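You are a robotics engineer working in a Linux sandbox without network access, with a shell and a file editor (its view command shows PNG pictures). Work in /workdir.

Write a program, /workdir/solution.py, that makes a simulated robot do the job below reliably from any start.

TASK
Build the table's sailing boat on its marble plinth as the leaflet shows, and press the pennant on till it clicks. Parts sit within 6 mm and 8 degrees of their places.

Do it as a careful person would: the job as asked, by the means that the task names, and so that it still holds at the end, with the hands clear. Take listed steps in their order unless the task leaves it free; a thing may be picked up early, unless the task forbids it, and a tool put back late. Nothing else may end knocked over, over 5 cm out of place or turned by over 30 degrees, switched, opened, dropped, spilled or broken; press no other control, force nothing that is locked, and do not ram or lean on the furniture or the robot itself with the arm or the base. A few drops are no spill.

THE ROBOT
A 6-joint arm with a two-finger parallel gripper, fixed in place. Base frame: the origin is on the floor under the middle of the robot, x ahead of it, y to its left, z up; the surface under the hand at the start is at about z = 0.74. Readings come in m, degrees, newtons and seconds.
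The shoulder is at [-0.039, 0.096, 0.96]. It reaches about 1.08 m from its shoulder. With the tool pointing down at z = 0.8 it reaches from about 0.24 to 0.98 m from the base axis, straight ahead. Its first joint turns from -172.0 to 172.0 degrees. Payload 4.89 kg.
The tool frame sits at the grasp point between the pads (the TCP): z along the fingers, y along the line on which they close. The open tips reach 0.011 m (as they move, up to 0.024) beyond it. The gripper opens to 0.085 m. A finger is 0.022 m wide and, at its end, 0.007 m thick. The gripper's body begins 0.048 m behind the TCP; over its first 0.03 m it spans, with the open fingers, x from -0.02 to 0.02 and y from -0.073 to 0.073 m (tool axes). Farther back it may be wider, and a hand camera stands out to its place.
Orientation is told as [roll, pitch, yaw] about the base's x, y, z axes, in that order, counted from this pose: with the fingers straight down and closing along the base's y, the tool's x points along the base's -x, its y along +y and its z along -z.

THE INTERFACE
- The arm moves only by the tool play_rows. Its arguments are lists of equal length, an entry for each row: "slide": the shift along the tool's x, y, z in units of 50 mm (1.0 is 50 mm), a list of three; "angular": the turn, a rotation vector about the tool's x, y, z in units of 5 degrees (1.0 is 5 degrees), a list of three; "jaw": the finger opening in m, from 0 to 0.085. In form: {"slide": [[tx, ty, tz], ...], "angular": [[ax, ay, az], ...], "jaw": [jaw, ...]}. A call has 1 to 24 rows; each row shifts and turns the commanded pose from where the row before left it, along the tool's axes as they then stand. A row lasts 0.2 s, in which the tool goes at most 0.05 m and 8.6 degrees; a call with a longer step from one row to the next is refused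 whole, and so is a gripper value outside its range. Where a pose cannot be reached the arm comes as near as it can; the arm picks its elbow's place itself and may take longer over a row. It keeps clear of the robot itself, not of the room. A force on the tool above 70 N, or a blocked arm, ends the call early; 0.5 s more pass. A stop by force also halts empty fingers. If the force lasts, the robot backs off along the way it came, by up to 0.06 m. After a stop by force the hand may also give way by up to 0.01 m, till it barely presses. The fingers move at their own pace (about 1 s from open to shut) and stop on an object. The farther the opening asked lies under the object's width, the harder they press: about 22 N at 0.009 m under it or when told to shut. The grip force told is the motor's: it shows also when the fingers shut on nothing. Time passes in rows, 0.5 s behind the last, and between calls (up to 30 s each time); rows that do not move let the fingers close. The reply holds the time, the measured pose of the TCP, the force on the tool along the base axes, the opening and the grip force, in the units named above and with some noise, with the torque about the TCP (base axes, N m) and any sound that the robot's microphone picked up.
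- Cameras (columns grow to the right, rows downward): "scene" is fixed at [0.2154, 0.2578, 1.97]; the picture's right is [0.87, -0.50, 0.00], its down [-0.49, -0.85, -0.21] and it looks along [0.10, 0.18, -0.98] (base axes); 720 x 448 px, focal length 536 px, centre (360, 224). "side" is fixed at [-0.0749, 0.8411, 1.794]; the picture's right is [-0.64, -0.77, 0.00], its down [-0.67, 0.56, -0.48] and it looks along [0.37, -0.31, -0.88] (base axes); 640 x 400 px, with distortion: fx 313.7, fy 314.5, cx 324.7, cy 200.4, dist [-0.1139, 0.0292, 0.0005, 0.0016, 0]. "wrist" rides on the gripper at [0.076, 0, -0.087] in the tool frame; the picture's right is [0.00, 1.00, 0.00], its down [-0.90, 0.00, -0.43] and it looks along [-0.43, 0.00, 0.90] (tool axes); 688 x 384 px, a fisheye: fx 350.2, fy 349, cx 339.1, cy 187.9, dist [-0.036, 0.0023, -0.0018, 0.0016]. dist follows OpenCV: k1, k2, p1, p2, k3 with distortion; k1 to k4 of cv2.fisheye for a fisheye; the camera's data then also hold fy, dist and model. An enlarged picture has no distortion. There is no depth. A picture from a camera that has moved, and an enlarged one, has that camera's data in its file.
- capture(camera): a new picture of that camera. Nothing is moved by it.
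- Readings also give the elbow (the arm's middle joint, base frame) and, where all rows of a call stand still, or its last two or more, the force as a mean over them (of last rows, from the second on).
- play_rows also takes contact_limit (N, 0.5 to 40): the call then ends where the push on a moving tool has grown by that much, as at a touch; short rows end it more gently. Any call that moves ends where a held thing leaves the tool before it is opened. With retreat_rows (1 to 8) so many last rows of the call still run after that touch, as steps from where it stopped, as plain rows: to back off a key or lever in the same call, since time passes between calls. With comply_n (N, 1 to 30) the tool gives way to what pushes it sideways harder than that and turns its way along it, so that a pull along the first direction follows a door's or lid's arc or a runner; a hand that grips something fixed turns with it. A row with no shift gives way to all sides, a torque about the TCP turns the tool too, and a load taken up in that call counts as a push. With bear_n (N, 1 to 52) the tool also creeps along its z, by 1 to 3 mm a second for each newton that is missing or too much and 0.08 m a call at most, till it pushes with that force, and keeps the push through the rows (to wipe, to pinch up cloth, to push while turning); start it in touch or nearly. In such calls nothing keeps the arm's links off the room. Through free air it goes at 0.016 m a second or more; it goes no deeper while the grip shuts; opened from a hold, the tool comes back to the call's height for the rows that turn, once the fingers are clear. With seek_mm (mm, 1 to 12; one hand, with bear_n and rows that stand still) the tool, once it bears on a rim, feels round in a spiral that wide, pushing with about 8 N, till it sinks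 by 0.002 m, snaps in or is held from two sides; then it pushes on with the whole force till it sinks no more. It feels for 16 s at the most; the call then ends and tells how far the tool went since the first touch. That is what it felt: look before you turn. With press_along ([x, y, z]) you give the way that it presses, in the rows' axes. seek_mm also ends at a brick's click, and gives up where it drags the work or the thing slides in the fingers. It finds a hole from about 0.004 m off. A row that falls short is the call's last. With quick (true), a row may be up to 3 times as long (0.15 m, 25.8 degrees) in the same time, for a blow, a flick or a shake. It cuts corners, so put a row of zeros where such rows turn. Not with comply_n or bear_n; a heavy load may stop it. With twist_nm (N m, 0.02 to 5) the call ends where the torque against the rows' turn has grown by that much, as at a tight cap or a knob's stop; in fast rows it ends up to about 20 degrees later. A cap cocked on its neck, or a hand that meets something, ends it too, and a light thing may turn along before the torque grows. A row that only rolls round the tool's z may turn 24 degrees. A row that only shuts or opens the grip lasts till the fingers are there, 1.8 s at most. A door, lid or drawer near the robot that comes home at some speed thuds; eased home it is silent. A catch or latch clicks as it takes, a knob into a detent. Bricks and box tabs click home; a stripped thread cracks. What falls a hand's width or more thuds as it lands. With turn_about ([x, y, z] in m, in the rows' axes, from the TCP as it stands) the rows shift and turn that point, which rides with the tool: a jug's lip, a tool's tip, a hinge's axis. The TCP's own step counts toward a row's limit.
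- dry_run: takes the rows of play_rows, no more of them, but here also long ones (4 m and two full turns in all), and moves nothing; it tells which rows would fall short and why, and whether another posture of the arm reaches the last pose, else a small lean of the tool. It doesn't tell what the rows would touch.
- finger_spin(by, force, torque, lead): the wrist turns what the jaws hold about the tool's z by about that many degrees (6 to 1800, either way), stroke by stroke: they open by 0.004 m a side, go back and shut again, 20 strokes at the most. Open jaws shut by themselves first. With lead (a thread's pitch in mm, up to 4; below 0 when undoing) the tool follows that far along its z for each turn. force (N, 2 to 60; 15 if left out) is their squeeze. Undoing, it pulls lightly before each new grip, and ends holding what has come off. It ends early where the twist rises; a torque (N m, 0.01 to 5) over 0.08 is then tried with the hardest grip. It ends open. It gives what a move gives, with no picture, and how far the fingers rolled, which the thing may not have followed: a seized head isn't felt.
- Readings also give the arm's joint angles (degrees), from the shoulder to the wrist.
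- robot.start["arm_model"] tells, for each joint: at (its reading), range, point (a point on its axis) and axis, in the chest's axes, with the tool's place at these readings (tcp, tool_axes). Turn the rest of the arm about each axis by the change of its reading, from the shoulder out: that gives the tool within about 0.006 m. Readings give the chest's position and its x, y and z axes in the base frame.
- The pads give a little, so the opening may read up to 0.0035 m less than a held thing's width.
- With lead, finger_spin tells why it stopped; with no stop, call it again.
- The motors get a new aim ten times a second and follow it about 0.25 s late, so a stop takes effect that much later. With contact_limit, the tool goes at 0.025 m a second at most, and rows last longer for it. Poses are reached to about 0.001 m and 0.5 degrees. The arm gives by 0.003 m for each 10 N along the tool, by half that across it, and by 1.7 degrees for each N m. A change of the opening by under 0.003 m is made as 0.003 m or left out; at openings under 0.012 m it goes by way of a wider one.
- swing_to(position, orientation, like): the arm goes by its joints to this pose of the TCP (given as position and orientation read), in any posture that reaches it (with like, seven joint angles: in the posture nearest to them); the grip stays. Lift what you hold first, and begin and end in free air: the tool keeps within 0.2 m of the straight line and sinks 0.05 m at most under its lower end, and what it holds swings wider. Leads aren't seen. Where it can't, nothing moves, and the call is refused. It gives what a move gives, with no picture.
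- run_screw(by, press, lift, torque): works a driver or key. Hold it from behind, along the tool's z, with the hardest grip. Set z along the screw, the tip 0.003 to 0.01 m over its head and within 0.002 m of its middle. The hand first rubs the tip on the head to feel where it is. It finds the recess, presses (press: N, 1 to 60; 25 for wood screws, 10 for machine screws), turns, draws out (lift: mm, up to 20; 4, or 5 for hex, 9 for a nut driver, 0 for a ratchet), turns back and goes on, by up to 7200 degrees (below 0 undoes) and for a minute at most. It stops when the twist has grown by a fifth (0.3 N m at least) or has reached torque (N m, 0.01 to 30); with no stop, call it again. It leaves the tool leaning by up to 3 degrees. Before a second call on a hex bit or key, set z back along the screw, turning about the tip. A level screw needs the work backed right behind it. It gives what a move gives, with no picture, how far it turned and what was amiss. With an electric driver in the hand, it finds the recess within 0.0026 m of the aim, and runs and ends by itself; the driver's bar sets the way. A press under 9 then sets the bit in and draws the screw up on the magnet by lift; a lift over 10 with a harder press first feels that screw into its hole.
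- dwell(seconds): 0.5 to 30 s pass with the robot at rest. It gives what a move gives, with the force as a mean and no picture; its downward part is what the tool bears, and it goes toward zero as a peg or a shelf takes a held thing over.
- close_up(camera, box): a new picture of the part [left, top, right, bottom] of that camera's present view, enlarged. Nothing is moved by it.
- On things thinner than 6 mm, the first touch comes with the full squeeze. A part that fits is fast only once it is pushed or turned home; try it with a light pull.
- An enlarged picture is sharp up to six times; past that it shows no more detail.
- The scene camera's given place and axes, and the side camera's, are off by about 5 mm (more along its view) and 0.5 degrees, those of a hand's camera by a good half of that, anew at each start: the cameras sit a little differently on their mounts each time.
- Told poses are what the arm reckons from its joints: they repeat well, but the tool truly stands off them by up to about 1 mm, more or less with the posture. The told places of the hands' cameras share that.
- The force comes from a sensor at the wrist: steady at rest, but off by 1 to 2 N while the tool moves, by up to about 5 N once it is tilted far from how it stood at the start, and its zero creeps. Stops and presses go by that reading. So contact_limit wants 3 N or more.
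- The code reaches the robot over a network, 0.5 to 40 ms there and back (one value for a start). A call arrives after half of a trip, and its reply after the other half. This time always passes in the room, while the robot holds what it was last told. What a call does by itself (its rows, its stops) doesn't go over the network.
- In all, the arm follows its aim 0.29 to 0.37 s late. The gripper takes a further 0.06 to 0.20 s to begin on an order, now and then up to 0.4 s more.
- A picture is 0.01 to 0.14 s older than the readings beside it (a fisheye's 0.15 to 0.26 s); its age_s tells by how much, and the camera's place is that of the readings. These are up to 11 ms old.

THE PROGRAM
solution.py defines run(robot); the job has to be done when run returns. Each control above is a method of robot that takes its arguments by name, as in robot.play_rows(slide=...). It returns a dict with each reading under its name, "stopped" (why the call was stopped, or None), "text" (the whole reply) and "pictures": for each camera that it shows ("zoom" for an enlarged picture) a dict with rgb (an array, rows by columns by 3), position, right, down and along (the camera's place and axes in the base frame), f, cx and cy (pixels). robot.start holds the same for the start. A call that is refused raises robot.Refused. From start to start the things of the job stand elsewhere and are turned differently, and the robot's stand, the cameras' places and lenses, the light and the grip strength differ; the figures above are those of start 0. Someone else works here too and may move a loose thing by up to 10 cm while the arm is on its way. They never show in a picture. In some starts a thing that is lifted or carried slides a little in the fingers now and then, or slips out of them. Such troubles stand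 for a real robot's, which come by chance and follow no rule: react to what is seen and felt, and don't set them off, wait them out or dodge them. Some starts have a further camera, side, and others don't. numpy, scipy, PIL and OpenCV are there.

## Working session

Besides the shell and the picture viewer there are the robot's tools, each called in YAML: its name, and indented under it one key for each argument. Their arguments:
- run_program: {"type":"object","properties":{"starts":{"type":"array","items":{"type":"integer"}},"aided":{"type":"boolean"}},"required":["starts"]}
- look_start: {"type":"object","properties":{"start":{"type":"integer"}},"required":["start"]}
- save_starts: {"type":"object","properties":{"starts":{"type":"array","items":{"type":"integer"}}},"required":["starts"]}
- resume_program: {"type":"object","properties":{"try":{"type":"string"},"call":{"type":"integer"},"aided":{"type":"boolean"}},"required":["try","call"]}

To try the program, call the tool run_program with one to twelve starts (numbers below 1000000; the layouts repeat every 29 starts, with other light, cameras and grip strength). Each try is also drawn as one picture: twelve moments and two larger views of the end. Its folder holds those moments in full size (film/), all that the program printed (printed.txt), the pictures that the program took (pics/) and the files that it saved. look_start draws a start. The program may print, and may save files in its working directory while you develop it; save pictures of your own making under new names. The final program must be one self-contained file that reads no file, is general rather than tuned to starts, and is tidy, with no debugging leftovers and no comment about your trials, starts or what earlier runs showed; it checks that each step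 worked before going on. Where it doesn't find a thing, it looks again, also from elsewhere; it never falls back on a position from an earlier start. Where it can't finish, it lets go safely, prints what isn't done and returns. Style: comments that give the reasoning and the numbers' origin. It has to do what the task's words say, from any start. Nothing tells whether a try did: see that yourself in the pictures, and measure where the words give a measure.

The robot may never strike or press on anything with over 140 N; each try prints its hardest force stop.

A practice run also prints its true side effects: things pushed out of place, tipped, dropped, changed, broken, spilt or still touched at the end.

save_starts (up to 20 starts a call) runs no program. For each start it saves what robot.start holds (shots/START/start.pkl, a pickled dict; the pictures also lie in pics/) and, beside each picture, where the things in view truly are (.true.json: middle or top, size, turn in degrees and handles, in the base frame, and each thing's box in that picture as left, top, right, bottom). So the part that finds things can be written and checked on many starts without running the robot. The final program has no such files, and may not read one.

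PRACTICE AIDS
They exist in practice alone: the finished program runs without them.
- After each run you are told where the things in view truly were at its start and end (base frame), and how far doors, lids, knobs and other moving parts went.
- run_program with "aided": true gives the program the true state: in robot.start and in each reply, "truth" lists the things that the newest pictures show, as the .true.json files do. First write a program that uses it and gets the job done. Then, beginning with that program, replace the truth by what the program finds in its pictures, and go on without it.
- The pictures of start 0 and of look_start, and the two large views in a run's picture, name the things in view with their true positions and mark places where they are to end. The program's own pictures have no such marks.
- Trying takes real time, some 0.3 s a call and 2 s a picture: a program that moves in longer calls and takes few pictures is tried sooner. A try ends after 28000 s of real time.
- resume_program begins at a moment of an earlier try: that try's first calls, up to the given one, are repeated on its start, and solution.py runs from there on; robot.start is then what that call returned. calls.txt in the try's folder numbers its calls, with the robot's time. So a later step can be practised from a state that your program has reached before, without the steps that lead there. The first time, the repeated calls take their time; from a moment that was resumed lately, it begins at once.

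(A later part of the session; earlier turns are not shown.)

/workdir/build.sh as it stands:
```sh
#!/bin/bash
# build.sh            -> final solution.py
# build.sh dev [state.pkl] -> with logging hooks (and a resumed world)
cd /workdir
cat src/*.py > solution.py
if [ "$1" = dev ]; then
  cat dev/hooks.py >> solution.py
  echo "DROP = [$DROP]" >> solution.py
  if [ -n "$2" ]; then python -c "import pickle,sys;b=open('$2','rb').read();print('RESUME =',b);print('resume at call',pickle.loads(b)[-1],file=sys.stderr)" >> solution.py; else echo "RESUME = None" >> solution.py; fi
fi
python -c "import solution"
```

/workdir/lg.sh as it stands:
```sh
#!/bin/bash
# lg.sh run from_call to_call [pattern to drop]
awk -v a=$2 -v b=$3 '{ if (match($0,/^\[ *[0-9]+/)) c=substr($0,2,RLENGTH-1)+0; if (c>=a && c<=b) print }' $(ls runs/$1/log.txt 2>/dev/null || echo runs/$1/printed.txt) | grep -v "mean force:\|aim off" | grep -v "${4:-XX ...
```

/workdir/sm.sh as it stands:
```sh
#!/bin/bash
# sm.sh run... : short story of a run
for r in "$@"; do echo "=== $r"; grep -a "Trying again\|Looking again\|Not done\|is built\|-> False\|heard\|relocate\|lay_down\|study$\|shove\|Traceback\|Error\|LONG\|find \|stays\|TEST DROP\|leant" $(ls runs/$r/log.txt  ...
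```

```bash
cd /workdir; cat src/40_fit.py src/45_search.py
```

```text
# --------------------------------------------------------------------------- fitting outlines

def tone(rgb):
    """Colours as two log ratios, which shadows hardly change, and a weakened brightness."""
    logs = np.log(np.asarray(rgb, np.float32) + 8)
    return np.stack([logs[..., 0] - logs[..., 1], logs[..., 2] - logs[..., 1],
                     0.35 * logs.mean(-1)], -1)


TONES = tone(list(PAINTS.values()))


class Picture:
    """An undistorted picture; `mount` is the pose of the camera as the robot tells it."""

    def __init__(self, data, tool=None, jaw=None):
        self.rgb = np.asarray(data["rgb"])[..., :3].astype(np.float32)
        axes = np.array([data["right"], data["down"], data["along"]], float).T
        self.mount = pose(data["position"], Rotation.from_matrix(axes).as_matrix())
        self.camera = self.mount
        self.focus = float(data["f"])
        # The told centre counts from the picture's corner, array indices from a pixel's middle.
        self.centre = np.array([data["cx"], data["cy"]], float) - 0.5
        self.size = np.array(self.rgb.shape[1::-1])
        self.play = 0.0       # how far the camera may be from where it is thought to be
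        self.hidden = np.zeros(self.rgb.shape[:2], bool)
        self.cloth = None     # the table's outline, for a camera that may look past it
        self.hand = [] if tool is None else [(hand_shape(round(jaw * 1000)), tool)]

    @property
    def eye(self):
        return self.camera[:3, 3]

    @cached_property
    def green(self):
        """The pixels that show the table's cloth."""
        tones = tone(cv2.blur(self.rgb, (3, 3)))
        return (tones[..., 0] < -0.08) & (tones[..., 1] < 0.02) & (tones[..., :2].sum(-1) < -0.25)

    def seen_from(self, camera):
        moved = copy.copy(self)
        moved.camera = camera
        return moved

    def reduced(self, scale):
        """The same picture with fewer pixels, and with its colour cast judged by the cloth."""
        small = copy.copy(self)
        small.rgb = cv2.resize(self.rgb, None, fx=scale, fy=scale, interpolation=cv2.INTER_AREA)
        small.size = np.array(small.rgb.shape[1::-1])
        small.hidden = cv2.resize(self.hidden.astype(np.float32), small.size,
                                  interpolation=cv2.INTER_AREA) > 0
        small.focus, small.centre = self.focus * scale, (self.centre + 0.5) * scale - 0.5
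        small.ceiling = np.full_like(small.rgb, 255)      # where each colour channel is cut off
        green = self.green & ~self.hidden
        if green.mean() > 0.03:       # shadows and glare are local, so the cloth nearby counts most
            cloth = cv2.resize(np.dstack([self.rgb * green[..., None], green]), (36, 36),
                               interpolation=cv2.INTER_AREA)
            cloth = cv2.GaussianBlur(cloth, (0, 0), 1.5) + 0.05 * cloth.mean((0, 1))
            balance = PAINTS["table"] / cv2.resize(cloth[..., :3] / cloth[..., 3:], small.size)
            small.rgb *= balance
            small.ceiling *= balance
        return small

    def project(self, points, camera=None):
        local = apply(inverse(self.camera if camera is None else camera), points)
        return local[..., :2] / np.maximum(local[..., 2:], 1e-4) * self.focus + self.centre

    def rays(self, pixels):
        flat = (np.asarray(pixels, float) - self.centre) / self.focus
        return unit(np.c_[flat, np.ones(len(flat))]) @ self.camera[:3, :3].T

    def at_height(self, pixels, height):
        """Where the rays through these pixels meet a level plane."""
        rays = self.rays(pixels)
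        return self.eye + rays * (height - self.eye[2]) / np.minimum(rays[:, 2:], -1e-3)

    def past_table(self, pixels):
        """Which of the pixels look past the table's edge, into a room of unknown colours."""
        if self.cloth is None:
            return np.zeros(len(pixels), bool)
        sides = ConvexHull(self.cloth).equations
        return np.any(self.at_height(pixels, TABLE)[:, :2] @ sides[:, :2].T + sides[:, 2] > 0, axis=1)

    def contains(self, pixels, border=0):
        return np.all((pixels >= border) & (pixels <= self.size - 1 - border), axis=-1)

    def sample(self, pixels, image=None):
        """Colours at a two-dimensional array of pixel places."""
        return cv2.remap(self.rgb if image is None else image, pixels.astype(np.float32), None,
                         cv2.INTER_LINEAR, borderMode=cv2.BORDER_REPLICATE)

    def trace(self, pixels, bodies):
        return trace(self.eye, self.rays(pixels), bodies)


def trace(eye, rays, bodies):
    """What rays meet among (shape, place) pairs: the distance, the body, its solid, its paint."""
    reach = np.full(len(rays), np.inf)
    body, solid = np.full(len(rays), -1), np.zeros(len(rays), int)
    paint = np.full(len(rays), PAINT["table"])
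    for number, (shape, place) in enumerate(bodies):
        far, which = shape.cast(apply(inverse(place), eye), rays @ place[:3, :3])
        nearer = far < reach
        reach[nearer], body[nearer], solid[nearer] = far[nearer], number, which[nearer]
        paint[nearer] = shape.paints[which[nearer]]
    return reach, body, solid, paint


def in_sight(eye, points, bodies):
    """The share of the points that none of the bodies hides."""
    reach = trace(eye, unit(points - eye), bodies)[0]
    return float(np.mean(reach > np.linalg.norm(points - eye, axis=1) - 0.002))


class Outline:
    """Points on the visible paint borders of a shape, and where one picture shows them."""

    def __init__(self, picture, shape, place, others=(), count=500):
        self.picture = picture
        edges = shape.rim(apply(inverse(place), picture.eye))
        ends = apply(place, shape.corners[edges[:, :2]])
        in_front = np.all((ends - picture.eye) @ picture.camera[:3, 2] > 0.01, axis=1)
        edges, ends = edges[in_front], ends[in_front]
        flat = picture.project(ends)
        lengths = np.minimum(np.linalg.norm(flat[:, 1] - flat[:, 0], axis=1), 3000) + 1e-9
        total = np.r_[0, np.cumsum(lengths)]
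        marks = np.arange(1.0, total[-1], np.clip(total[-1] / (2 * count), 2.0, 8.0))
        index = np.searchsorted(total, marks) - 1
        share = ((marks - total[index]) / lengths[index])[:, None]
        edges, flat = edges[index], flat[index]
        points = shape.corners[edges[:, 0]] * (1 - share) + shape.corners[edges[:, 1]] * share
        pixels = picture.project(apply(place, points))
        normals = unit(flat[:, 1] - flat[:, 0])[:, ::-1] * (1, -1)

        # A ray to each side of a point tells whether it is in sight, and between which paints.
        keep = picture.contains(pixels, 4)
        keep[keep] = ~picture.hidden[tuple(pixels[keep].astype(int).T[::-1])]
        edges, share, points, pixels, normals = (
            array[keep] for array in (edges, share, points, pixels, normals))
        bodies = [(shape, place), *others, *picture.hand]
        sides = [picture.trace(pixels + 1.2 * sign * normals, bodies) for sign in (-1, 1)]
        own = [(body == 0) & (solid == edges[:, 4]) for _, body, solid, _ in sides]
        normals[own[1]] *= -1
        inside = shape.paints[edges[:, 4]]
        outside = np.where(own[1], sides[0][3], sides[1][3])
        beyond = np.where(own[1], sides[0][0], sides[1][0])
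        distance = np.linalg.norm(apply(place, points) - picture.eye, axis=1)
        contrast = TONES[outside] - TONES[inside]
        unknown = (outside == PAINT["table"]) & picture.past_table(pixels)
        if unknown.any():
            beside = (pixels + normals * (0.002 * picture.focus / distance)[:, None])[unknown]
            contrast[unknown] = tone(picture.sample(beside[None])[0]) - TONES[inside[unknown]]
        # Wood before wood shows only by its shading, and only where there is a gap behind it.
        faint = np.linalg.norm(contrast, axis=1) < 0.2
        keep = ((own[0] != own[1]) & (outside != PAINT["hand"])
                & (beyond > distance + np.where(faint, 0.004, -0.0012)))
        self.edges, self.share, self.points = edges[keep], share[keep], points[keep]
        self.pixels, self.normals = pixels[keep], normals[keep]
        self.contrast, self.faint = contrast[keep], faint[keep]
        self.scale = distance[keep] / picture.focus
        self.found = self.pixels
        self.weight = np.zeros(len(self.points))

    def search(self, width):
        """Looks for each border up to `width` metres to either side of where it should be."""
        count = len(self.points)
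        if count == 0:
            return self
        span = max(3.0, width / np.median(self.scale))
        step = max(0.5, span / 40)
        offsets = np.arange(-span - 3, span + 3.01, step)
        lines = self.pixels[:, None] + offsets[:, None] * self.normals[:, None]
        along = (self.normals[:, ::-1] * (1, -1))[:, None]
        colours = sum(self.picture.sample(lines + k * along) for k in (-1.5, 0, 1.5)) / 3
        colours = gaussian_filter1d(colours, max(1.0, 0.7 / step), axis=1, mode="nearest")
        lag = max(1, round(1.5 / step))
        change = tone(np.roll(colours, -lag, 1)) - tone(np.roll(colours, lag, 1))
        size = np.maximum(np.linalg.norm(self.contrast, axis=1), 0.2)
        match = np.einsum("nsc,nc->ns", change, self.contrast / size[:, None] ** 2)
        match[self.faint] = np.linalg.norm(change[self.faint], axis=2) / 0.2
        score = np.minimum(match, 0.35 + 0.3 * match) * (1 - 0.6 * (offsets / span) ** 2)
        score[:, np.abs(offsets) > span] = 0
        score[~self.picture.contains(lines, 2)] = 0
        rows, best = np.arange(count), np.clip(score.argmax(1), 2 * lag, len(offsets) - 2 * lag - 1)

        # Ratios shift a blurred border toward its dark side; the plain colours' slope does not.
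        jump = unit(colours[rows, best + lag] - colours[rows, best - lag])
        slope = np.einsum("nsc,nc->ns", np.gradient(colours, axis=1), jump)
        peak = np.where(np.abs(np.arange(len(offsets)) - best[:, None]) <= lag, slope, -1).argmax(1)
        peak = np.clip(peak, 1, len(offsets) - 2)
        before, top, after = (slope[rows, peak + k] for k in (-1, 0, 1))
        fine = np.clip((after - before) / np.maximum(2 * (2 * top - before - after), 1e-6), -1, 1)
        self.found = self.pixels + (offsets[peak] + fine * step)[:, None] * self.normals
        self.weight = np.clip((match[rows, best] - 0.1) / 0.25, 0, 1)
        self.weight[self.faint] *= 0.4 if width <= 0.001 else 0.0
        return self

    def across(self):
        """For each point, how nearly its border runs across the main run of the clear ones."""
        normals = self.normals[~self.faint]
        return (self.normals @ np.linalg.eigh(normals.T @ normals)[1][:, 0]) ** 2

    def misfit(self, place, camera=None):
        """How far, in metres, each point lies off its border with the shape at this place."""
        pixels = self.picture.project(apply(place, self.points), camera)
        return np.sum((pixels - self.found) * self.normals, axis=1) * self.scale


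def refine(outlines, misfits, step, spread, width):
    """Robust least squares: the step that makes `misfits(step)` small, given its prior spread."""
    weight = np.concatenate([outline.weight for outline in outlines])
    tolerance = np.maximum(width / 5, np.concatenate([outline.scale for outline in outlines]) / 2)
    # Neighbouring points err alike, so eight of them count as one reading, good to 0.1 mm at best.
    weight = weight / 8 / np.maximum(tolerance, 1e-4) ** 2
    for _ in range(3):
        misfit = misfits(step)
        slopes = np.array([misfits(step + 1e-6 * way) - misfit for way in np.eye(len(step))]) / 1e-6
        weighted = slopes * weight / (1 + (misfit / tolerance) ** 2) ** 2
        step = step - np.linalg.solve(weighted @ slopes.T + np.diag(spread ** -2.0),
                                      weighted @ misfit + step / spread ** 2)
    return step


def narrowing(width):
    """Search widths from the given one down to 0.6 mm; the first is used twice, to get near."""
    return np.r_[width, np.geomspace(width, 0.0006, 1 + int(np.ceil(np.log2(width / 0.0006))))]


def spreads(shift, swing):
    """Six standard deviations, from millimetres and degrees."""
    return np.r_[np.broadcast_to(shift, 3) / 1000, np.radians(np.broadcast_to(swing, 3))]


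GOOD_FIT = 0.45       # true fits bear out 0.6 to 0.95 of an outline, false ones under 0.35
MUCH_DOUBT = 0.6      # more than this says that a thing is not where it was fitted


class Fit(namedtuple("Fit", "place support doubt")):
    """A fitted place, with how far the pictures speak for it and against it (each 0 to 1)."""

    @property
    def merit(self):
        return self.support - self.doubt

    @property
    def sound(self):
        return self.support > GOOD_FIT and self.doubt < MUCH_DOUBT


def fit(pictures, shape, place, spread, others=(), width=0.004, frame=None):
    """Moves a shape till its outline lies on the borders in the pictures.

    `spread` tells how far it may be expected to move, along and about the axes of `frame` (the
    base axes at the shape's middle, if none is given).
    """
    frame = pose(apply(place, shape.middle)) if frame is None else frame
    local = inverse(frame) @ place
    step = np.zeros(8)        # the last two numbers shift a camera within its play

    def unpack(trial):
        return frame @ nudge(trial) @ local, [
            picture.camera @ pose(np.r_[trial[6:], 0] * picture.play) for picture in pictures]

    def misfits(trial):
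        moved, cameras = unpack(trial)
        return np.concatenate([one.misfit(moved, camera) for one, camera in zip(outlines, cameras)])

    for reach in narrowing(width):
        place, cameras = unpack(step)
        outlines = [Outline(picture.seen_from(camera), shape, place, others).search(reach)
                    for picture, camera in zip(pictures, cameras)]
        step = refine(outlines, misfits, step, np.r_[spread, 1, 1], reach)
    return Fit(unpack(step)[0], *judge(outlines, misfits(step)))


def judge(outlines, misfit):
    """The shares of the clear outline points that were found where they belong, and were not.

    A handful of points proves nothing either way. Long sides match wherever a thing lies along
    them, so the doubt is also taken among the few borders that run across them.
    """
    clear = np.concatenate([~outline.faint for outline in outlines])
    scale = np.concatenate([outline.scale for outline in outlines])
    weight = np.concatenate([outline.weight for outline in outlines])
    found = weight * (np.abs(misfit) < np.maximum(0.0004, scale))
    across = np.concatenate([outline.across() for outline in outlines]) * clear
    return (found @ clear / (clear.sum() + 10),
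            max((1 - found) @ clear / (clear.sum() + 10), (1 - found) @ across / (across.sum() + 5)))


def calibrate(pictures, bodies, camera_spread, body_spread=None):
    """Finds how a camera truly sits on its mount, from its pictures of well-known shapes.

    With `body_spread`, the first body's place is refined too. Returns the camera's correction
    and that body's fit.
    """
    shape, start = bodies[0]
    frame = pose(apply(start, shape.middle))
    # Each picture may be off by a little of its own, as the arm's told poses are.
    spread = np.r_[camera_spread, spreads(1e-6, 1e-6) if body_spread is None else body_spread,
                   np.tile(spreads(0.3, 0.04), len(pictures))]
    step = np.zeros(len(spread))

    def unpack(trial):
        correction, move, *own = map(nudge, trial.reshape(-1, 6))
        places = [frame @ move @ inverse(frame) @ start] + [place for _, place in bodies[1:]]
        return places, [picture.mount @ correction @ one for picture, one in zip(pictures, own)]

    def misfits(trial):
        places, cameras = unpack(trial)
        return np.concatenate([outline.misfit(places[body], cameras[view])
                               for outline, (view, body) in zip(outlines, pairs)])

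    pairs = list(np.ndindex(len(pictures), len(bodies)))
    for reach in narrowing(0.016):
        places, cameras = unpack(step)
        moved = [(body[0], place) for body, place in zip(bodies, places)]
        for picture, camera in zip(pictures, cameras):
            picture.camera = camera
        outlines = [Outline(pictures[view], *moved[body], moved[:body] + moved[body + 1:])
                    .search(reach) for view, body in pairs]
        step = refine(outlines, misfits, step, spread, reach)
    return nudge(step[:6]), Fit(unpack(step)[0][0], *judge(outlines, misfits(step)))


# --------------------------------------------------------------------------- searching

TONE_SPREAD = np.array([0.11, 0.12, 0.16])      # how much a paint's tone varies with the light


class Evidence:
    """How much better each paint explains each pixel than the things that are known already."""

    def __init__(self, picture, known, radius, distance):
        # About 22 pixels to a thing's radius show its form and keep the search quick.
        self.picture = picture.reduced(min(1.0, 22 * distance / picture.focus / radius))
        columns, rows = self.picture.size
        pixels = np.indices((columns, rows)).T.reshape(-1, 2)
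        bodies = [*known, *picture.hand]
        _, body, _, paint = self.picture.trace(pixels, bodies)
        paint = paint.reshape(rows, columns)
        # Nothing is read from the hand, nor from the leaflet, whose drawings show the very parts.
        unread = [k for k, (other, _) in enumerate(bodies) if other is SHAPES["leaflet"]]
        blind = np.isin(body, unread).reshape(rows, columns) | (paint == PAINT["hand"])
        self.seen = ~(grown(blind, 1) | self.picture.hidden)

        tones, ceiling = tone(self.picture.rgb), self.picture.ceiling

        def likeness(colours):
            return np.exp(-0.5 * np.sum(((tones - tone(colours)) / TONE_SPREAD) ** 2, -1) ** 0.7)

        # A bright side that is overexposed loses its colour, so it is compared as it would show.
        colours = np.array(list(PAINTS.values()))
        overexposed = np.any(self.picture.rgb > 0.96 * ceiling, axis=2)
        match = np.array([likeness(colour) for colour in colours], np.float32)
        for one, colour in zip(match[1:], colours[1:]):
            np.maximum(one, overexposed * likeness(np.minimum(1.4 * colour, ceiling)), out=one)
        # A known thing's border may lie a pixel or two off, so its paint counts a little farther.
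        expected = np.max([match[k] * grown(paint == k, 2 if k else 0) for k in np.unique(paint)], 0)
        expected = np.maximum(expected, match[0])
        self.gain = (match - expected) * self.seen
        self.strange = np.maximum(self.gain[:-1].max(0), 0)

    def stencil(self, shape, place, zoom=2):
        """The paints that the shape shows at a place (-1 for none), and the first pixel's place."""
        points = apply(place, shape.corners)
        pixels = self.picture.project(points)
        first = np.floor(pixels.min(0)).astype(int) - 4
        size = np.minimum(np.ceil(pixels.max(0)).astype(int) + 5 - first, 400)
        canvas = np.zeros(size[::-1] * zoom, np.uint8)
        corners = np.split(((pixels - first) * zoom * 8).clip(0, 1e5).astype(np.int32),
                           shape.first_corner[1:])
        for k in np.argsort(np.maximum.reduceat(points[:, 2], shape.first_corner)):     # top last
            cv2.fillConvexPoly(canvas, cv2.convexHull(corners[k]), int(shape.paints[k]) + 1, shift=3)
        return canvas[::zoom, ::zoom].astype(int) - 1, first

    def scores(self, shape, place, reach):
        """The score for each shift of the shape by up to `reach` pixels, and the pixels it shows.

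        A pixel counts for the shape if its paint explains it. Unexplained pixels close round the
        shape count against it, since it then covers only a piece of something else.
        """
        paints, first = self.stencil(shape, place)
        covered = paints >= 0
        layers = [(self.gain[k], paints == k) for k in np.unique(paints[covered])]
        layers.append((self.strange, -0.7 * (grown(covered, 3) & ~grown(covered, 1))))
        first, size = first - reach, np.array(paints.shape[::-1]) + 2 * reach
        total = sum(cv2.matchTemplate(window(layer, first, size), mask.astype(np.float32),
                                      cv2.TM_CCORR) for layer, mask in layers)
        return total, window(self.seen, first + reach, size - 2 * reach)[covered]

    def presence(self, shape, place, reach=1):
        """The mean score of the shape's visible pixels, and the share of them that is visible.

        The score is 0.3 to 0.7 where the thing is, and negative over bare cloth.
        """
        total, seen = self.scores(shape, place, reach)
        return float(total.max() / (seen.sum() + 5)), float(seen.mean())

    def shows_paint(self, shape):
        """Whether there is enough unexplained paint of the shape's colours to be a part of it."""
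        return np.sum(self.gain[np.unique(shape.paints)].max(0) > 0.25) > 40

    def spots(self, shape, count):
        """The pixels round which most of the shape's paints are found."""
        found = np.maximum(self.gain[np.unique(shape.paints)].max(0), 0)
        radius = shape.radius * self.picture.focus / (self.picture.eye[2] - TABLE)
        found = cv2.GaussianBlur(found, (0, 0), radius / 3)
        peaks = []
        for _ in range(count):
            pixel = cv2.minMaxLoc(found)[3]
            peaks.append(pixel)
            cv2.circle(found, pixel, int(radius) + 1, 0, -1)
        return np.array(peaks)

    def search(self, shape, rests, spot, reach, step):
        """Tries the shape near a spot on its support, lying in each way and at each heading.

        Returns (score, place) pairs.
        """
        picture, found = self.picture, []
        reach = int(reach * picture.focus / np.linalg.norm(spot - picture.eye)) + 2
        for rest in rests:
            for yaw in range(0, 360, step):
                place = pose(spot) @ turn("z", yaw) @ rest
                _, score, _, shift = cv2.minMaxLoc(self.scores(shape, place, reach)[0])
                middle = apply(place, shape.middle)
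                moved = picture.at_height([picture.project(middle) + shift - reach], middle[2])[0]
                found.append((score, shifted(place, moved - middle)))
        return found


def search_in_space(evidences, shape, spot, reach):
    """Tries a shape near a spot at any turn, in views from several sides: (score, place) pairs."""
    found = []
    for rotation in Rotation.random(1500, 0).as_matrix():       # one lies within 20 degrees of any turn
        place = pose(spot, rotation) @ pose(-shape.middle)
        total, across, pulls = 0.0, [], []
        for evidence in evidences:
            picture = evidence.picture
            pixels = int(reach * picture.focus / np.linalg.norm(spot - picture.eye)) + 1
            _, score, _, shift = cv2.minMaxLoc(evidence.scores(shape, place, pixels)[0])
            ray = picture.rays([picture.project(spot) + shift - pixels])[0]
            total += score
            across.append(np.eye(3) - np.outer(ray, ray))
            pulls.append(across[-1] @ picture.eye)
        middle = np.linalg.solve(sum(across), sum(pulls))       # where the rays come nearest
        miss = np.linalg.norm(across[0] @ middle - pulls[0])
        found.append((total / (1 + (miss / 0.005) ** 2), shifted(place, middle - spot)))
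    return found


def leading(found, shape, count, apart=25):
    """The best-scoring places, leaving out those that differ little from a better one."""
    kept = []
    for _, place in sorted(found, key=lambda pair: -pair[0]):
        centred = place @ pose(shape.middle)
        gaps = [difference(centred, other @ pose(shape.middle)) for other in kept]
        if all(shift > shape.radius / 2 or swing > apart for shift, swing in gaps):
            kept.append(place)
            if len(kept) == count:
                break
    return kept


def grown(mask, pixels):
    return cv2.dilate(mask.astype(np.uint8), np.ones((2 * pixels + 1,) * 2, np.uint8)) > 0


def window(image, first, size):
    """A piece of an image, with zeros where it lies outside."""
    shift = np.array([[1, 0, -first[0]], [0, 1, -first[1]]], np.float32)
    return cv2.warpAffine(image.astype(np.float32, copy=False), shift, tuple(map(int, size)),
                          flags=cv2.INTER_NEAREST)


def arm_cover(joints):
    """Balls that enclose the robot but for its fingers: their middles and radii."""
    tool, links = posture(joints)
    middles, radii = arm_balls(links)
    boxes, halves = (array[5:] for array in hand_boxes(0))      # all but the fingers
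    column = SHOULDER - np.outer(np.arange(0, 0.3, 0.1), UP)
    return (np.vstack([middles, column, apply(tool, boxes)]),
            np.r_[radii, [0.1] * len(column), np.linalg.norm(halves, axis=1).clip(0, 0.05)] + 0.01)


def arm_mask(picture, joints):
    """The pixels of a fixed camera's picture that the robot may hide."""
    mask = np.zeros(picture.hidden.shape, np.uint8)
    for middle, radius in zip(*arm_cover(joints)):
        away = middle - picture.eye
        depth = away @ picture.camera[:3, 2]
        if depth > 0.1:       # a ball looks larger toward the picture's edge
            size = radius * picture.focus * np.linalg.norm(away) / depth ** 2
            cv2.circle(mask, tuple(map(int, picture.project(middle))), int(size), 1, -1)
    return mask > 0


def table_outline(picture):
    """The corners of the cloth as far as a fixed camera's picture shows it."""
    green = cv2.morphologyEx((picture.green & ~picture.hidden).astype(np.uint8), cv2.MORPH_OPEN,
                             np.ones((5, 5), np.uint8))
    _, labels, sizes, _ = cv2.connectedComponentsWithStats(green)
    large = 1 + np.flatnonzero(sizes[1:, cv2.CC_STAT_AREA] > 0.15 * sizes[1:, cv2.CC_STAT_AREA].max())
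    return cv2.convexHull(cv2.findNonZero(np.isin(labels, large).astype(np.uint8)))[:, 0]
```

```bash
cd /workdir; ./sm.sh 023_start31 023_start43 | cut -c1-200; grep -a "TEST DROP" runs/023_start31/log.txt runs/023_start43/log.txt; ls runs/023_start31/*.pkl; ls runs | tail -8; DROP='"mizzen"' ./build.sh dev runs/023_start31/state_rudder.pkl; head -30 runs/025*/log.txt | cut -c1-200
```

```text
=== 023_start31
[128   229]  take_aim -> False
[128   229]  study
[170   297]  take_aim -> False
[170   297]  study
[262   447]   TEST DROP mizzen [224.5 674.7 967. ]
[263   448]   . 1  [224.5 674.7 967.1] F [0.0, 0.9, -1.2] w 0.0304 mean force: [0.15, 1.07, -1.07] heard: thud
Trying again, as the mizzen has slipped out of the fingers.
[320   531]  take_aim -> False
[320   531]  study
[365   590]  lower -> False
[365   590]  study
Trying again, as the mizzen has slipped out of the fingers.
[373   604]   shove mizzen
[373   604]    relocate mizzen
Trying again, as no hold reached the mizzen where it lay.
[381   625]   shove mizzen
[381   625]    relocate mizzen
Trying again, as no hold reached the mizzen where it lay.
[390   650]   shove mizzen
[390   650]    relocate mizzen
Trying again, as no hold reached the mizzen where it lay.
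[399   675]   shove mizzen
[399   675]    relocate mizzen
Trying again, as no hold reached the mizzen where it lay.
[408   700]   shove mizzen
[408   700]    relocate mizzen
Trying again, as no hold reached the mizzen where it lay.
[417   726]   shove mizzen
[417   726]    relocate mizzen
Trying again, as no hold reached the mizzen where it lay.
[426   751]   shove mizzen
[426   751]    relocate mizzen
Trying again, as no hold reached the mizzen where it lay.
[435   776]   shove mizzen
[435   776]    relocate mizzen
Trying again, as no hold reached the mizzen where it lay.
[444   801]   shove mizzen
[444   801]    relocate mizzen
Trying again, as no hold reached the mizzen where it lay.
[453   826]   shove mizzen
[453   826]    relocate mizzen
Trying again, as no hold reached the mizzen where it lay.
[462   851]   shove mizzen
[462   851]    relocate mizzen
Trying again, as no hold reached the mizzen where it lay.
[471   876]   shove mizzen
[471   876]    relocate mizzen
Trying again, as no hold reached the mizzen where it lay.
[480   902]   shove mizzen
[480   902]    relocate mizzen
Trying again, as no hold reached the mizzen where it lay.
Not done, as the mizzen would not go in its place. Not in place: mizzen, jib, main sail, pennant.
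=== 023_start43
[ 98   175]  take_aim -> False
[ 98   175]  study
[224   357]  take_aim -> False
[224   357]  study
[292   467]   TEST DROP mizzen [352.2 747.9 936.8]
Trying again, as the mizzen has slipped out of the fingers.
Trying again, as the mizzen needs another hold.
Trying again, as the mizzen has slipped out of the fingers.
Trying again, as the mizzen needs another hold.
Trying again, as the mizzen has slipped out of the fingers.
      2 Trying again, as there is no free way for the arm.
[442   685]  lay_down
Trying again, as there is no free way for the arm.
[442   685]  lay_down
Trying again, as there is no free way for the arm.
[442   685]  lay_down
Trying again, as there is no free way for the arm.
[442   685]  lay_down
Trying again, as there is no free way for the arm.
[442   685]  lay_down
Trying again, as there is no free way for the arm.
[442   685]  lay_down
Trying again, as there is no free way for the arm.
[442   685]  lay_down
Trying again, as there is no free way for the arm.
Not done, as the mizzen would not go in its place. Not in place: mizzen, jib, main sail, pennant.
[442   685] lay_down
The arm stays where it is, as there is no free way for the arm.
runs/023_start31/log.txt:[262   447]   TEST DROP mizzen [224.5 674.7 967. ]
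runs/023_start43/log.txt:[292   467]   TEST DROP mizzen [352.2 747.9 936.8]
runs/023_start31/state_cabin.pkl
runs/023_start31/state_hull.pkl
runs/023_start31/state_lifebuoy.pkl
runs/023_start31/state_rudder.pkl
runs/023_start31/state_survey.pkl
runs/023_start31/state_wheel.pkl
022_start18
022_start19
023_start31
023_start34
023_start38
023_start43
024_start31
025_start31
[249     0] find mizzen
[250   629]  aim off [3.26 0.51] [  94.7    3.1   94.5   97.4   89.6 -158.7]
[252   630]  identify mizzen
[256   641]   fit#1 mizzen q=0.91 d=0.08 moved [-1.8  -1.78  0.42] [-0.45  2.78 -0.3 ] err [-0.29  0.21  1.57]
[256   641]   presence mizz 0.17/1.0
[256   641]   fit#2 mizzen q=0.21 d=0.89 moved [-4.03  0.25  0.43] [0.06 0.78 0.1 ] err [-15.75   4.48   0.32]
[256   641]   presence mizz -0.03/1.0
[256   641]   fit#3 mizzen q=0.23 d=0.76 moved [-3.41  0.97 -0.06] [1.02 1.36 0.14] err [-13.53  24.27   0.27]
[256   641]   presence mizz -0.17/1.0
[256   641]   fit#4 mizzen q=0.03 d=0.96 moved [-1.6   0.05 -0.82] [-0.01 -0.01 -0.  ] err [12.31 19.1   0.29]
[256   641]   presence mizz -0.17/1.0
[256   641]   fit#5 mizzen q=0.03 d=0.96 moved [ 2.21  0.09 -1.75] [ 0.   -0.87  0.  ] err [-3.91 33.29  0.27]
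[256   641]  presence mizz -0.22/1.0
[256   641]  identify -> True
[256   641] drag [0.28 0.64 0.75] [-0.03 -0.02  0.  ] 0.005659349211618921 [ 0.24 -0.09 -0.97]
[260   652] feel [ 0.55 -0.98  0.3 ] [272.8 639.  794.5] 0.0
[261   657] . 24 3 [273.3 639.3 777.1] F [0.4, -1.2, 1.1] w 0.0 stopped in row 23: the force on the tool changed by as much as was asked; the commanded pose now lies on the row's line, as far along as
[262   658] feel [ 0.38 -0.99  1.38] [273.2 639.4 777.1] 0.0
[264   660] feel [ 0.4  -0.95  5.03] [273.3 639.7 776.7] 0.0
[265   662] . 5 12 [256.8 629.5 776.9] F [3.0, 0.2, 5.1] w 0.0 
[266   663] feel [2.89 0.34 5.15] [256.7 629.5 776.9] 0.0
[267   665] . 6 12 [238.3 618.5 775.5] F [0.1, 0.1, 0.4] w 0.0 
[268   666] feel [0.04 0.1  0.68] [238.3 618.4 775.3] 0.0
[269   667] find mizzen
[272   671]  identify mizzen
[275   678]   fit#6 mizzen q=0.96 d=0.03 moved [-6.81 -0.95 -0.44] [-0.28  4.37 -0.3 ] err [-0.13  0.27  0.75]
[275   678]   presence mizz 0.24/1.0
[275   678]   fit#7 mizzen q=0.38 d=0.92 moved [-1.95  0.04  1.59] [-0.16 -0.2   0.27] err [-7.04  2.82  0.24]
[275   678]   presence mizz -0.02/1.0
[275   678]   fit#8 mizzen q=0.24 d=0.75 moved [ 2.43 -0.1  -0.26] [-0.03 -0.73  0.01] err [-8.09 24.23  0.28]resume at call 247
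```

```bash
cd /workdir; ./build.sh dev runs/023_start31/state_rudder.pkl; sed -n 376,384p runs/023_start31/calls.txt | cut -c1-150
```

```text
376 615.3 s close_up
377 621.0 s play_rows
378 623.6 s play_rows
379 624.6 s dwell
380 624.6 s close_up
381 624.8 s capture
382 637.0 s play_rows
383 639.6 s play_rows
384 640.6 s dwellresume at call 247
```

resume_program:
  try: "023_start31"
  call: 380
  aided: true

```text
start 31: the program ran to its end; ended at 1104 s after 293 calls; force stops 0; side effects: none; picture: runs/026_start31/film.png
truly, at the start (base frame, m): boat hull middle [0.504, 0.626, 0.771], turned 142.0 degrees; blue cabin middle [0.855, 0.225, 0.75], turned -46.0 degrees; red lifebuoy middle [0.095, 0.646, 0.745], turned 3.0 degrees; steering wheel middle [0.0, 0.766, 0.748], turned -171.0 degrees; boat rudder middle [0.392, 0.204, 0.746], turned 153.0 degrees; blue mizzen sail middle [0.204, 0.7, 0.816], turned -48.0 degrees; orange jib sail middle [0.653, 0.332, 0.83], turned -41.0 degrees; white main sail middle [0.242, 0.762, 0.846], turned -48.0 degrees; red pennant middle [0.633, 0.257, 0.781], turned -41.0 degrees; sail block middle [0.21, 0.746, 0.755], turned -48.0 degrees; marble plinth middle [0.428, 0.499, 0.763], turned -45.0 degrees
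truly, at the end (base frame, m): boat hull middle [0.434, 0.491, 0.801], turned -45.0 degrees; blue cabin middle [0.429, 0.496, 0.826], turned -44.0 degrees; red lifebuoy middle [0.483, 0.443, 0.822], turned -45.0 degrees; steering wheel middle [0.384, 0.541, 0.825], turned -45.0 degrees; boat rudder middle [0.318, 0.608, 0.81], turned -45.0 degrees; blue mizzen sail middle [0.342, 0.585, 0.861], turned -45.0 degrees; orange jib sail middle [0.492, 0.435, 0.876], turned -45.0 degrees; white main sail middle [0.41, 0.516, 0.892], turned -45.0 degrees; red pennant middle [0.428, 0.498, 0.991], turned -45.0 degrees
Trying again, as the mizzen was not as it had been seen.
Trying again, as no hold reached the mizzen where it lay.
Trying again, as no hold reached the mizzen where it lay.
Trying again, as no hold reached the mizzen where it lay.
The boat is built, and its pennant has clicked.
```

```bash
cd /workdir; ./lg.sh 026_start31 247 380 'fit#|presence' | cut -c1-190 | head -120; ./build.sh dev runs/023_start43/state_rudder.pkl;  sed -n 420,428p runs/023_start43/calls.txt | cut -c1-150
```

```text
[249     0] build hull
[249     0] DONE hull [ 0.62 -0.59  0.15] [ 0.04 -0.02  0.02] cpu 0 pics 0
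[249     0] build cabin
[249     0] DONE cabin [ 0.38 -0.04  0.62] [0.13 0.03 0.18] cpu 0 pics 0
[249     0] build lifebuoy
[249     0] DONE lifebuoy [-0.27 -0.45  1.86] [0.38 0.09 0.02] cpu 0 pics 0
[249     0] build wheel
[249     0] DONE wheel [-0.16  0.07  0.67] [ 0.28 -1.87  0.03] cpu 0 pics 0
[249     0] build rudder
[249     0] DONE rudder [-1.4   0.22  1.37] [-0.24 -2.06 -0.05] cpu 0 pics 0
[249     0] build mizzen
[249     0]  refresh
[250     0]  presence asse 0.47/0.3, asse 0.70/0.7, asse 0.69/1.0
[250     0]  pick mizzen
[250     0]   route
[250     0]   route -> hull w 0.011 tcp [  5.99  -1.6  114.11] z [-0.17  0.04 -0.98] 1.2s
[254   638]   fit#1 mizzen q=0.00 d=0.98 moved [ 0.01  0.01 -0.  ] [-0.11  0.1   0.  ] err [-89.85  97.57  71.91]
[254   638]   relocate mizzen
[254   638]    measure mizzen 0.008
[261   651]     fit#2 mizzen q=0.00 d=0.99 moved [ 0.01 -0.04  0.04] [ 0.07  0.02 -0.  ] err [-90.04  97.49  71.91]
[261   651]     fit#3 mizzen q=0.00 d=0.99 moved [-0.12  0.16 -0.01] [-0.27 -0.2  -0.  ] err [-89.89  98.02  76.74]
[261   651]     fit#4 mizzen q=0.00 d=0.99 moved [ 0.   -0.01 -0.01] [0.01 0.   0.  ] err [-89.99  97.55  81.85]
[261   651]     fit#5 mizzen q=0.00 d=0.99 moved [ 0.01 -0.02 -0.  ] [0.04 0.03 0.  ] err [-90.    97.5   66.87]
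[261   651]     fit#6 mizzen q=0.05 d=0.94 moved [ 0.16 -0.84  0.55] [1.39 0.32 0.54] err [-91.38  95.77  88.57]
[261   651]    measure -> False
[261   651]    measure sail block 0.008
[268   664]     fit#7 sail block q=0.96 d=0.05 moved [-0.76 -0.86  0.03] [ 0.01 -0.02  0.03] err [-0.07  0.15  0.05]
[268   664]    measure -> True
[268   664]    identify mizzen
[271   668]     fit#8 mizzen q=0.00 d=0.95 moved [-0.36 -0.01  0.02] [-0.01  0.25 -0.  ] err [-120.32  119.63   30.33]
[271   668]     presence mizz -0.42/0.7
[271   668]     fit#9 mizzen q=0.02 d=0.95 moved [ 0.87 -0.01  0.6 ] [ 0.   -0.02  0.02] err [-58.84  64.11  30.35]
[271   668]     presence mizz -0.33/1.0
[271   668]     fit#10 mizzen q=0.00 d=0.95 moved [-0.1  -0.    0.11] [-0.    0.12 -0.  ] err [-118.38  123.02   30.33]
[271   668]     presence mizz -0.45/0.7
[271   668]     fit#11 mizzen q=0.00 d=0.94 moved [-2.37  0.1  -0.03] [-0.03 -0.79  0.  ] err [-109.92  134.74   30.33]
[271   668]     presence mizz -0.48/0.7
[271   668]     fit#12 mizzen q=0.03 d=0.94 moved [ 0.16 -0.    0.43] [-0.01 -0.64 -0.  ] err [-68.76  48.91  30.33]
[271   668]    presence mizz -0.38/1.0
[271   668]    identify -> False
[271   668]    find mizzen
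[274   672]     identify mizzen
[277   677]      fit#13 mizzen q=0.82 d=0.16 moved [-1.85 -0.75 -0.57] [-0.01  2.72  0.07] err [-0.15  0.26  1.09]
[277   677]      presence mizz 0.24/1.0
[277   677]      fit#14 mizzen q=0.21 d=0.89 moved [-2.5   0.01  0.6 ] [-0.03  0.68 -0.11] err [-5.65  1.61  0.31]
[277   677]      presence mizz 0.03/1.0
[277   677]      fit#15 mizzen q=0.21 d=0.78 moved [-3.89  0.54 -1.55] [ 0.59  1.67 -0.06] err [-13.88  24.38   0.28]
[277   677]      presence mizz -0.17/1.0
[277   677]      fit#16 mizzen q=0.03 d=0.95 moved [-2.04  0.1  -1.19] [ 0.05  1.01 -0.01] err [12.34 18.17  0.31]
[277   677]      presence mizz -0.16/1.0
[277   677]      fit#17 mizzen q=0.04 d=0.95 moved [ 1.58  0.09 -1.71] [ 0.08 -1.74  0.02] err [-6.57 36.6   0.29]
[277   677]     presence mizz -0.21/1.0
[277   677]     identify -> True
Trying again, as the mizzen was not as it had been seen.
[277   677]  refresh
[278   677]  presence asse 0.46/0.3, asse 0.72/0.1, asse 0.69/1.0, mizz 0.00/0.0
[278   677]  pick mizzen
[278   677]   route
[278   677]   shove mizzen
[281   691]    . 17 4 [288.6 660.4 768. ] F [-0.3, -0.1, -0.1] w 0.0 
[282   696]    . 19 5 [246.1 624.9 768.2] F [0.3, 0.1, -0.3] w 0.0 
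[284   698]    relocate mizzen
[284   698]     measure mizzen 0.008
[291   710]      fit#18 mizzen q=0.01 d=0.98 moved [ 0.79 -0.01  0.43] [ 0.01 -0.83 -0.02] err [-32.14  -9.78   1.7 ]
[291   710]     measure -> False
[291   710]     identify mizzen
[294   716]      fit#19 mizzen q=0.90 d=0.08 moved [-6.84 -0.71 -2.  ] [-0.09  7.01 -0.69] err [0.27 0.34 0.58]
[294   716]      presence mizz 0.22/1.0
[294   716]      fit#20 mizzen q=0.33 d=0.90 moved [ 2.32  0.16 -0.65] [-0.07 -2.56  0.27] err [-17.27  -2.51   0.38]
[294   716]      presence mizz -0.04/1.0
[294   716]      fit#21 mizzen q=0.24 d=0.86 moved [ 2.93 -0.12  4.14] [-0.11 -3.06  0.02] err [-33.94  18.4    0.27]
[294   716]      presence mizz -0.08/1.0
[294   716]      fit#22 mizzen q=0.90 d=0.08 moved [18.78  0.25 22.47] [  1.23 -22.93  -0.58] err [0.26 0.32 0.63]
[294   716]      presence mizz 0.22/1.0
[294   716]      fit#23 mizzen q=0.04 d=0.94 moved [ 3.78 -0.22 -1.94] [-0.07 -1.24 -0.07] err [10.85 13.16  0.28]
[294   716]     presence mizz -0.18/1.0
[294   716]     identify -> True
Trying again, as no hold reached the mizzen where it lay.
[294   716]  refresh
[295   716]  presence asse 0.38/0.4, asse 0.71/0.3, asse 0.69/1.0, mizz -0.19/0.0
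[295   716]  pick mizzen
[295   716]   route
[295   716]   shove mizzen
[298   733]    . 17 4 [253.6 629.7 767.3] F [0.3, -0.3, -0.2] w 0.0 
[299   738]    . 19 5 [211.5 594.9 768. ] F [-0.1, 0.5, -1.2] w 0.0 
[301   740]    relocate mizzen
[301   740]     measure mizzen 0.008
[308   752]      fit#24 mizzen q=0.01 d=0.98 moved [1.53 0.05 0.62] [ 0.04 -1.21 -0.  ] err [-26.85 -21.17   1.73]
[308   752]     measure -> False
[308   752]     identify mizzen
[311   757]      fit#25 mizzen q=0.90 d=0.10 moved [-7.74 -0.46 -1.86] [-0.5   6.43  0.01] err [0.64 0.22 0.25]
[311   757]      presence mizz 0.25/1.0
[311   757]      fit#26 mizzen q=0.20 d=0.89 moved [0.51 0.   2.47] [-0.07 -1.9   0.03] err [-30.74   6.79   0.3 ]
[311   757]      presence mizz 0.01/1.0
[311   757]      fit#27 mizzen q=0.32 d=0.88 moved [0.05 0.34 0.74] [-0.14 -1.68  0.5 ] err [-17.73  -9.05   0.43]
[311   757]      presence mizz -0.02/1.0
[311   757]      fit#28 mizzen q=0.08 d=0.91 moved [-5.88  0.23 -1.81] [ 0.23  5.47 -0.04] err [-20.53   9.25   0.31]
[311   757]      presence mizz -0.05/1.0
[311   757]      fit#29 mizzen q=0.90 d=0.10 moved [16.96  0.16 16.77] [  0.5  -23.39  -0.29] err [0.62 0.09 0.32]
[311   757]     presence mizz 0.25/1.0
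[311   757]     identify -> True
Trying again, as no hold reached the mizzen where it lay.
[311   757]  refresh
[312   757]  presence asse 0.41/0.6, asse 0.71/0.4, asse 0.69/1.0, mizz -0.02/0.0
[312   757]  pick mizzen
[312   757]   route
[312   757]   shove mizzen
[315   774]    . 17 4 [232.1 610.7 766.8] F [-0.3, -0.1, 0.1] w 0.0 
[316   778]    . 19 5 [204.4 563.2 767.2] F [0.1, 0.4, 0.0] w 0.0 
[318   781]    relocate mizzen
[318   781]     measure mizzen 0.008
[325   791]      fit#30 mizzen q=0.01 d=0.98 moved [-0.01  0.01 -0.31] [0.   0.48 0.  ] err [-14.89 -27.73   1.07]
[325   791]     measure -> False
[325   791]     identify mizzen
[328   796]      fit#31 mizzen q=0.87 d=0.12 moved [-6.26  0.05 -0.65] [-0.22  5.54  0.24] err [0.86 0.69 0.11]
[328   796]      presence mizz 0.36/1.0
[328   796]      fit#32 mizzen q=0.32 d=0.93 moved [2.63 0.1  0.5 ] [-0.11 -0.99  0.31] err [-12.28 -11.47   0.4 ]
[328   796]      presence mizz 0.01/1.0
[328   796]      fit#33 mizzen q=0.27 d=0.72 moved [ 3.09 -0.52 -0.97] [-0.28 -1.87 -0.48] err [-23.88   5.78   0.32]
[328   796]      presence mizz 0.01/1.0
420 653.5 s dwell
421 653.5 s capture
422 658.0 s play_rows
423 659.0 s dwell
424 659.0 s close_up
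425 659.7 s capture
426 668.3 s play_rows
427 669.3 s dwell
428 669.3 s close_upresume at call 274
```

resume_program:
  try: "023_start43"
  call: 424
  aided: true

```text
start 43: the program ran to its end; ended at 1079 s after 277 calls; force stops 0; side effects: none; picture: runs/027_start43/film.png
truly, at the start (base frame, m): boat hull middle [0.34, 0.442, 0.771], turned -51.0 degrees; blue cabin middle [0.717, 0.485, 0.75], turned 20.0 degrees; red lifebuoy middle [0.184, 0.734, 0.745], turned -19.0 degrees; steering wheel middle [0.11, 0.706, 0.748], turned -73.0 degrees; boat rudder middle [0.603, 0.529, 0.746], turned 54.0 degrees; blue mizzen sail middle [0.299, 0.8, 0.816], turned -33.0 degrees; orange jib sail middle [0.688, 0.377, 0.83], turned -44.0 degrees; white main sail middle [0.319, 0.869, 0.846], turned -33.0 degrees; red pennant middle [0.664, 0.303, 0.781], turned -44.0 degrees; fittings block middle [0.658, 0.358, 0.76], turned -44.0 degrees; marble plinth middle [0.428, 0.569, 0.763], turned -45.0 degrees
truly, at the end (base frame, m): boat hull middle [0.435, 0.562, 0.801], turned -45.0 degrees; blue cabin middle [0.429, 0.567, 0.826], turned -45.0 degrees; red lifebuoy middle [0.484, 0.513, 0.822], turned 45.0 degrees; steering wheel middle [0.384, 0.612, 0.825], turned -45.0 degrees; boat rudder middle [0.318, 0.678, 0.81], turned -45.0 degrees; blue mizzen sail middle [0.341, 0.655, 0.861], turned -45.0 degrees; orange jib sail middle [0.491, 0.504, 0.876], turned -45.0 degrees; white main sail middle [0.41, 0.586, 0.892], turned -45.0 degrees; red pennant middle [0.428, 0.568, 0.991], turned -45.0 degrees
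Trying again, as the mizzen was not as it had been seen.
Trying again, as the mizzen has slipped out of the fingers.
The boat is built, and its pennant has clicked.
```

```bash
cd /workdir; for d in runs/01[6-9]_* runs/02[0-2]_*; do echo -n "$(basename $d): "; grep -ah "Trying again\|Looking again\|Not done" $d/printed.txt | sed 's/Trying again, as //; s/has slipped out of the fingers/SLIP/; s/was not as it had been seen/MOVED/' | tr '\n' ' '; echo -n " studies:"; grep -a " study$" $d/log.txt | wc -l; done; awk 'length>100{c++} length>m{m=length} END{print c,m}' src/*.py
```

```text
016_start0: the wheel SLIP. no hold brings the wheel to its place. no hold brings the wheel to its place. no hold brings the wheel to its place. no hold brings the wheel to its place. no hold brings the wheel to its place. no hold brings the wheel to its place. no hold brings the wheel to its place. no hold brings the wheel to its place. no hold brings the wheel to its place. no hold brings the wheel to its place. no hold brings the wheel to its place. no hold brings the wheel to its place.  studies:0
016_start1: the hull SLIP. the wheel MOVED.  studies:0
017_start0: the arm stopped in row 14: the held thing left the tool; the commanded pose is now the measured one. the hull SLIP. no hold brings the hull to its place. no hold brings the hull to its place. no hold brings the hull to its place. no hold brings the hull to its place. no hold brings the hull to its place. no hold brings the hull to its place. no hold brings the hull to its place. no hold brings the hull to its place. no hold brings the hull to its place. no hold brings the hull to its place. no hold brings the hull to its place. no hold brings the hull to its place. Not done, as the hull would not go in its place. Not in place: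 hull, cabin, lifebuoy, wheel, rudder, mizzen, jib, main sail, pennant.  studies:0
017_start1: the cabin SLIP. the wheel SLIP. no hold brings the wheel to its place. no hold brings the wheel to its place. no hold brings the wheel to its place. no hold brings the wheel to its place. no hold brings the wheel to its place. no hold brings the wheel to its place. no hold brings the wheel to its place. no hold brings the wheel to its place. no hold brings the wheel to its place. no hold brings the wheel to its place. no hold brings the wheel to its place. no hold brings the wheel to its place. no hold brings the wheel to its place. Not done, as the wheel would not go in its place. Not in place: wheel, rudder, mizzen, jib, main sail, pennant.  studies:0
018_start2: the hull SLIP.  studies:0
018_start3: there is no free way for the arm. there is no free way for the arm. there is no free way for the arm. there is no free way for the arm. there is no free way for the arm. there is no free way for the arm. there is no free way for the arm. there is no free way for the arm. there is no free way for the arm. there is no free way for the arm. there is no free way for the arm. there is no free way for the arm. there is no free way for the arm. there is no free way for the arm. Not done, as the wheel would not go in its place. Not in place: wheel, rudder, mizzen, jib, main sail, pennant.  studies:0
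018_start4: the wheel SLIP.  studies:0
018_start5:  studies:0
019_start10: the wheel MOVED. the mizzen MOVED. Not done, as the hull is nowhere to be seen. Not in place: hull, mizzen, jib, main sail, pennant.  studies:0
019_start3: Looking again, as the views of the plinth do not agree. Looking again, as the views of the plinth do not agree. Looking again, as the views of the plinth do not agree. Looking again, as the views of the plinth do not agree. Not done, as the kit cannot be made out. Not in place: hull, cabin, lifebuoy, wheel, rudder, mizzen, jib, main sail, pennant.  studies:0
019_start6: the hull MOVED.  studies:0
019_start7: Looking again, as a block is not where the overview showed it. Looking again, as a block is not where the overview showed it.  studies:0
019_start8: the hull SLIP.  studies:0
019_start9: Looking again, as a block is not where the overview showed it. Looking again, as a block is not where the overview showed it. Looking again, as a block is not where the overview showed it. Looking again, as a block is not where the overview showed it. Not done, as the kit cannot be made out. Not in place: hull, cabin, lifebuoy, wheel, rudder, mizzen, jib, main sail, pennant.  studies:0
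020_start10:  studies:0
020_start11: Looking again, as the plinth is not where the overview showed it. Looking again, as the plinth is not where the overview showed it. Looking again, as the plinth is not where the overview showed it. Looking again, as the plinth is not where the overview showed it. Not done, as the kit cannot be made out. Not in place: hull, cabin, lifebuoy, wheel, rudder, mizzen, jib, main sail, pennant.  studies:0
020_start12:  studies:0
020_start13: the wheel needs another hold. the rudder SLIP.  studies:0
020_start3: Looking again, as the plinth is not where the overview showed it. Looking again, as the plinth is not where the overview showed it. Looking again, as the plinth is not where the overview showed it. Looking again, as the plinth is not where the overview showed it. Not done, as the kit cannot be made out. Not in place: hull, cabin, lifebuoy, wheel, rudder, mizzen, jib, main sail, pennant.  studies:0
020_start9:  studies:0
021_start0: the wheel SLIP.  studies:6
021_start1: the cabin SLIP. the rudder SLIP. the rudder SLIP. the rudder MOVED.  studies:1
021_start11: the mizzen MOVED. the main sail MOVED.  studies:1
021_start14:  studies:1
021_start15:  studies:2
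021_start3: there is no free way for the arm. there is no free way for the arm.  studies:0
022_start16: the wheel SLIP. the wheel MOVED. the wheel SLIP. the rudder SLIP.  studies:1
022_start17: the fingers met something at the wheel.  studies:0
022_start18:  studies:4
022_start19: the grip failed at the lifebuoy.  studies:2
59 113grep: runs/016_start0/log.txt: No such file or directory
grep: runs/016_start1/log.txt: No such file or directory
grep: runs/017_start0/log.txt: No such file or directory
grep: runs/017_start1/log.txt: No such file or directory
grep: runs/018_start2/log.txt: No such file or directory
grep: runs/018_start3/log.txt: No such file or directory
grep: runs/018_start4/log.txt: No such file or directory
grep: runs/018_start5/log.txt: No such file or directory
grep: runs/019_start10/log.txt: No such file or directory
grep: runs/019_start3/log.txt: No such file or directory
grep: runs/019_start6/log.txt: No such file or directory
grep: runs/019_start7/log.txt: No such file or directory
grep: runs/019_start8/log.txt: No such file or directory
grep: runs/019_start9/log.txt: No such file or directory
grep: runs/020_start10/log.txt: No such file or directory
grep: runs/020_start11/log.txt: No such file or directory
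grep: runs/020_start12/log.txt: No such file or directory
grep: runs/020_start13/log.txt: No such file or directory
grep: runs/020_start3/log.txt: No such file or directory
grep: runs/020_start9/log.txt: No such file or directory
```

```bash
cd /workdir; for p in hull cabin lifebuoy wheel rudder mizzen jib "main sail" pennant; do echo "== $p"; grep -ah "DONE $p" runs/02[1-3]_*/log.txt | sed 's/.*DONE [a-z ]*//; s/cpu.*//' | tr -d '[]' | awk '{s=sqrt($1*$1+$2*$2); r=sqrt($4*$4+$5*$5+$6*$6); if(s>ms)ms=s; if($3>mz)mz=$3; if(r>mr)mr=r; n++; as+=s; ar+=r} END{print n,"max xy",ms,"mean",as/n,"max z",mz,"max rot",mr,"mean",ar/n}'; done; grep -n "levelled\|def both_sides" src/*.py; python -m pyflakes solution.py 2>/dev/null | head; python -c "import vulture" 
```

```text
== hull
26 max xy 1.18224 mean 0.547737 max z 1.67 max rot 0.475184 mean 0.209004
== cabin
26 max xy 1.21004 mean 0.520214 max z 0.73 max rot 0.511273 mean 0.310799
== lifebuoy
25 max xy 1.70188 mean 0.852189 max z 2. max rot 0.940904 mean 0.523872
== wheel
25 max xy 1.08467 mean 0.47155 max z 1.85 max rot 3.49122 mean 1.93401
== rudder
25 max xy 1.65303 mean 0.912967 max z 1.7 max rot 2.39144 mean 2.16048
== mizzen
23 max xy 1.17239 mean 0.72127 max z 1.97 max rot 3.11084 mean 2.44879
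== jib
23 max xy 1.27315 mean 0.449123 max z 1.47 max rot 2.2642 mean 1.86471
== main sail
23 max xy 0.979898 mean 0.443826 max z 1.51 max rot 2.54835 mean 2.29302
== pennant
23 max xy 2.05854 mean 0.711862 max z 1.11 max rot 2.82121 mean 0.825011
src/10_geometry.py:79:def levelled(transform):
src/25_parts.py:87:def both_sides(x, y, z):Traceback (most recent call last):
  File "<string>", line 1, in <module>
    import vulture
ModuleNotFoundError: No module named 'vulture'
```

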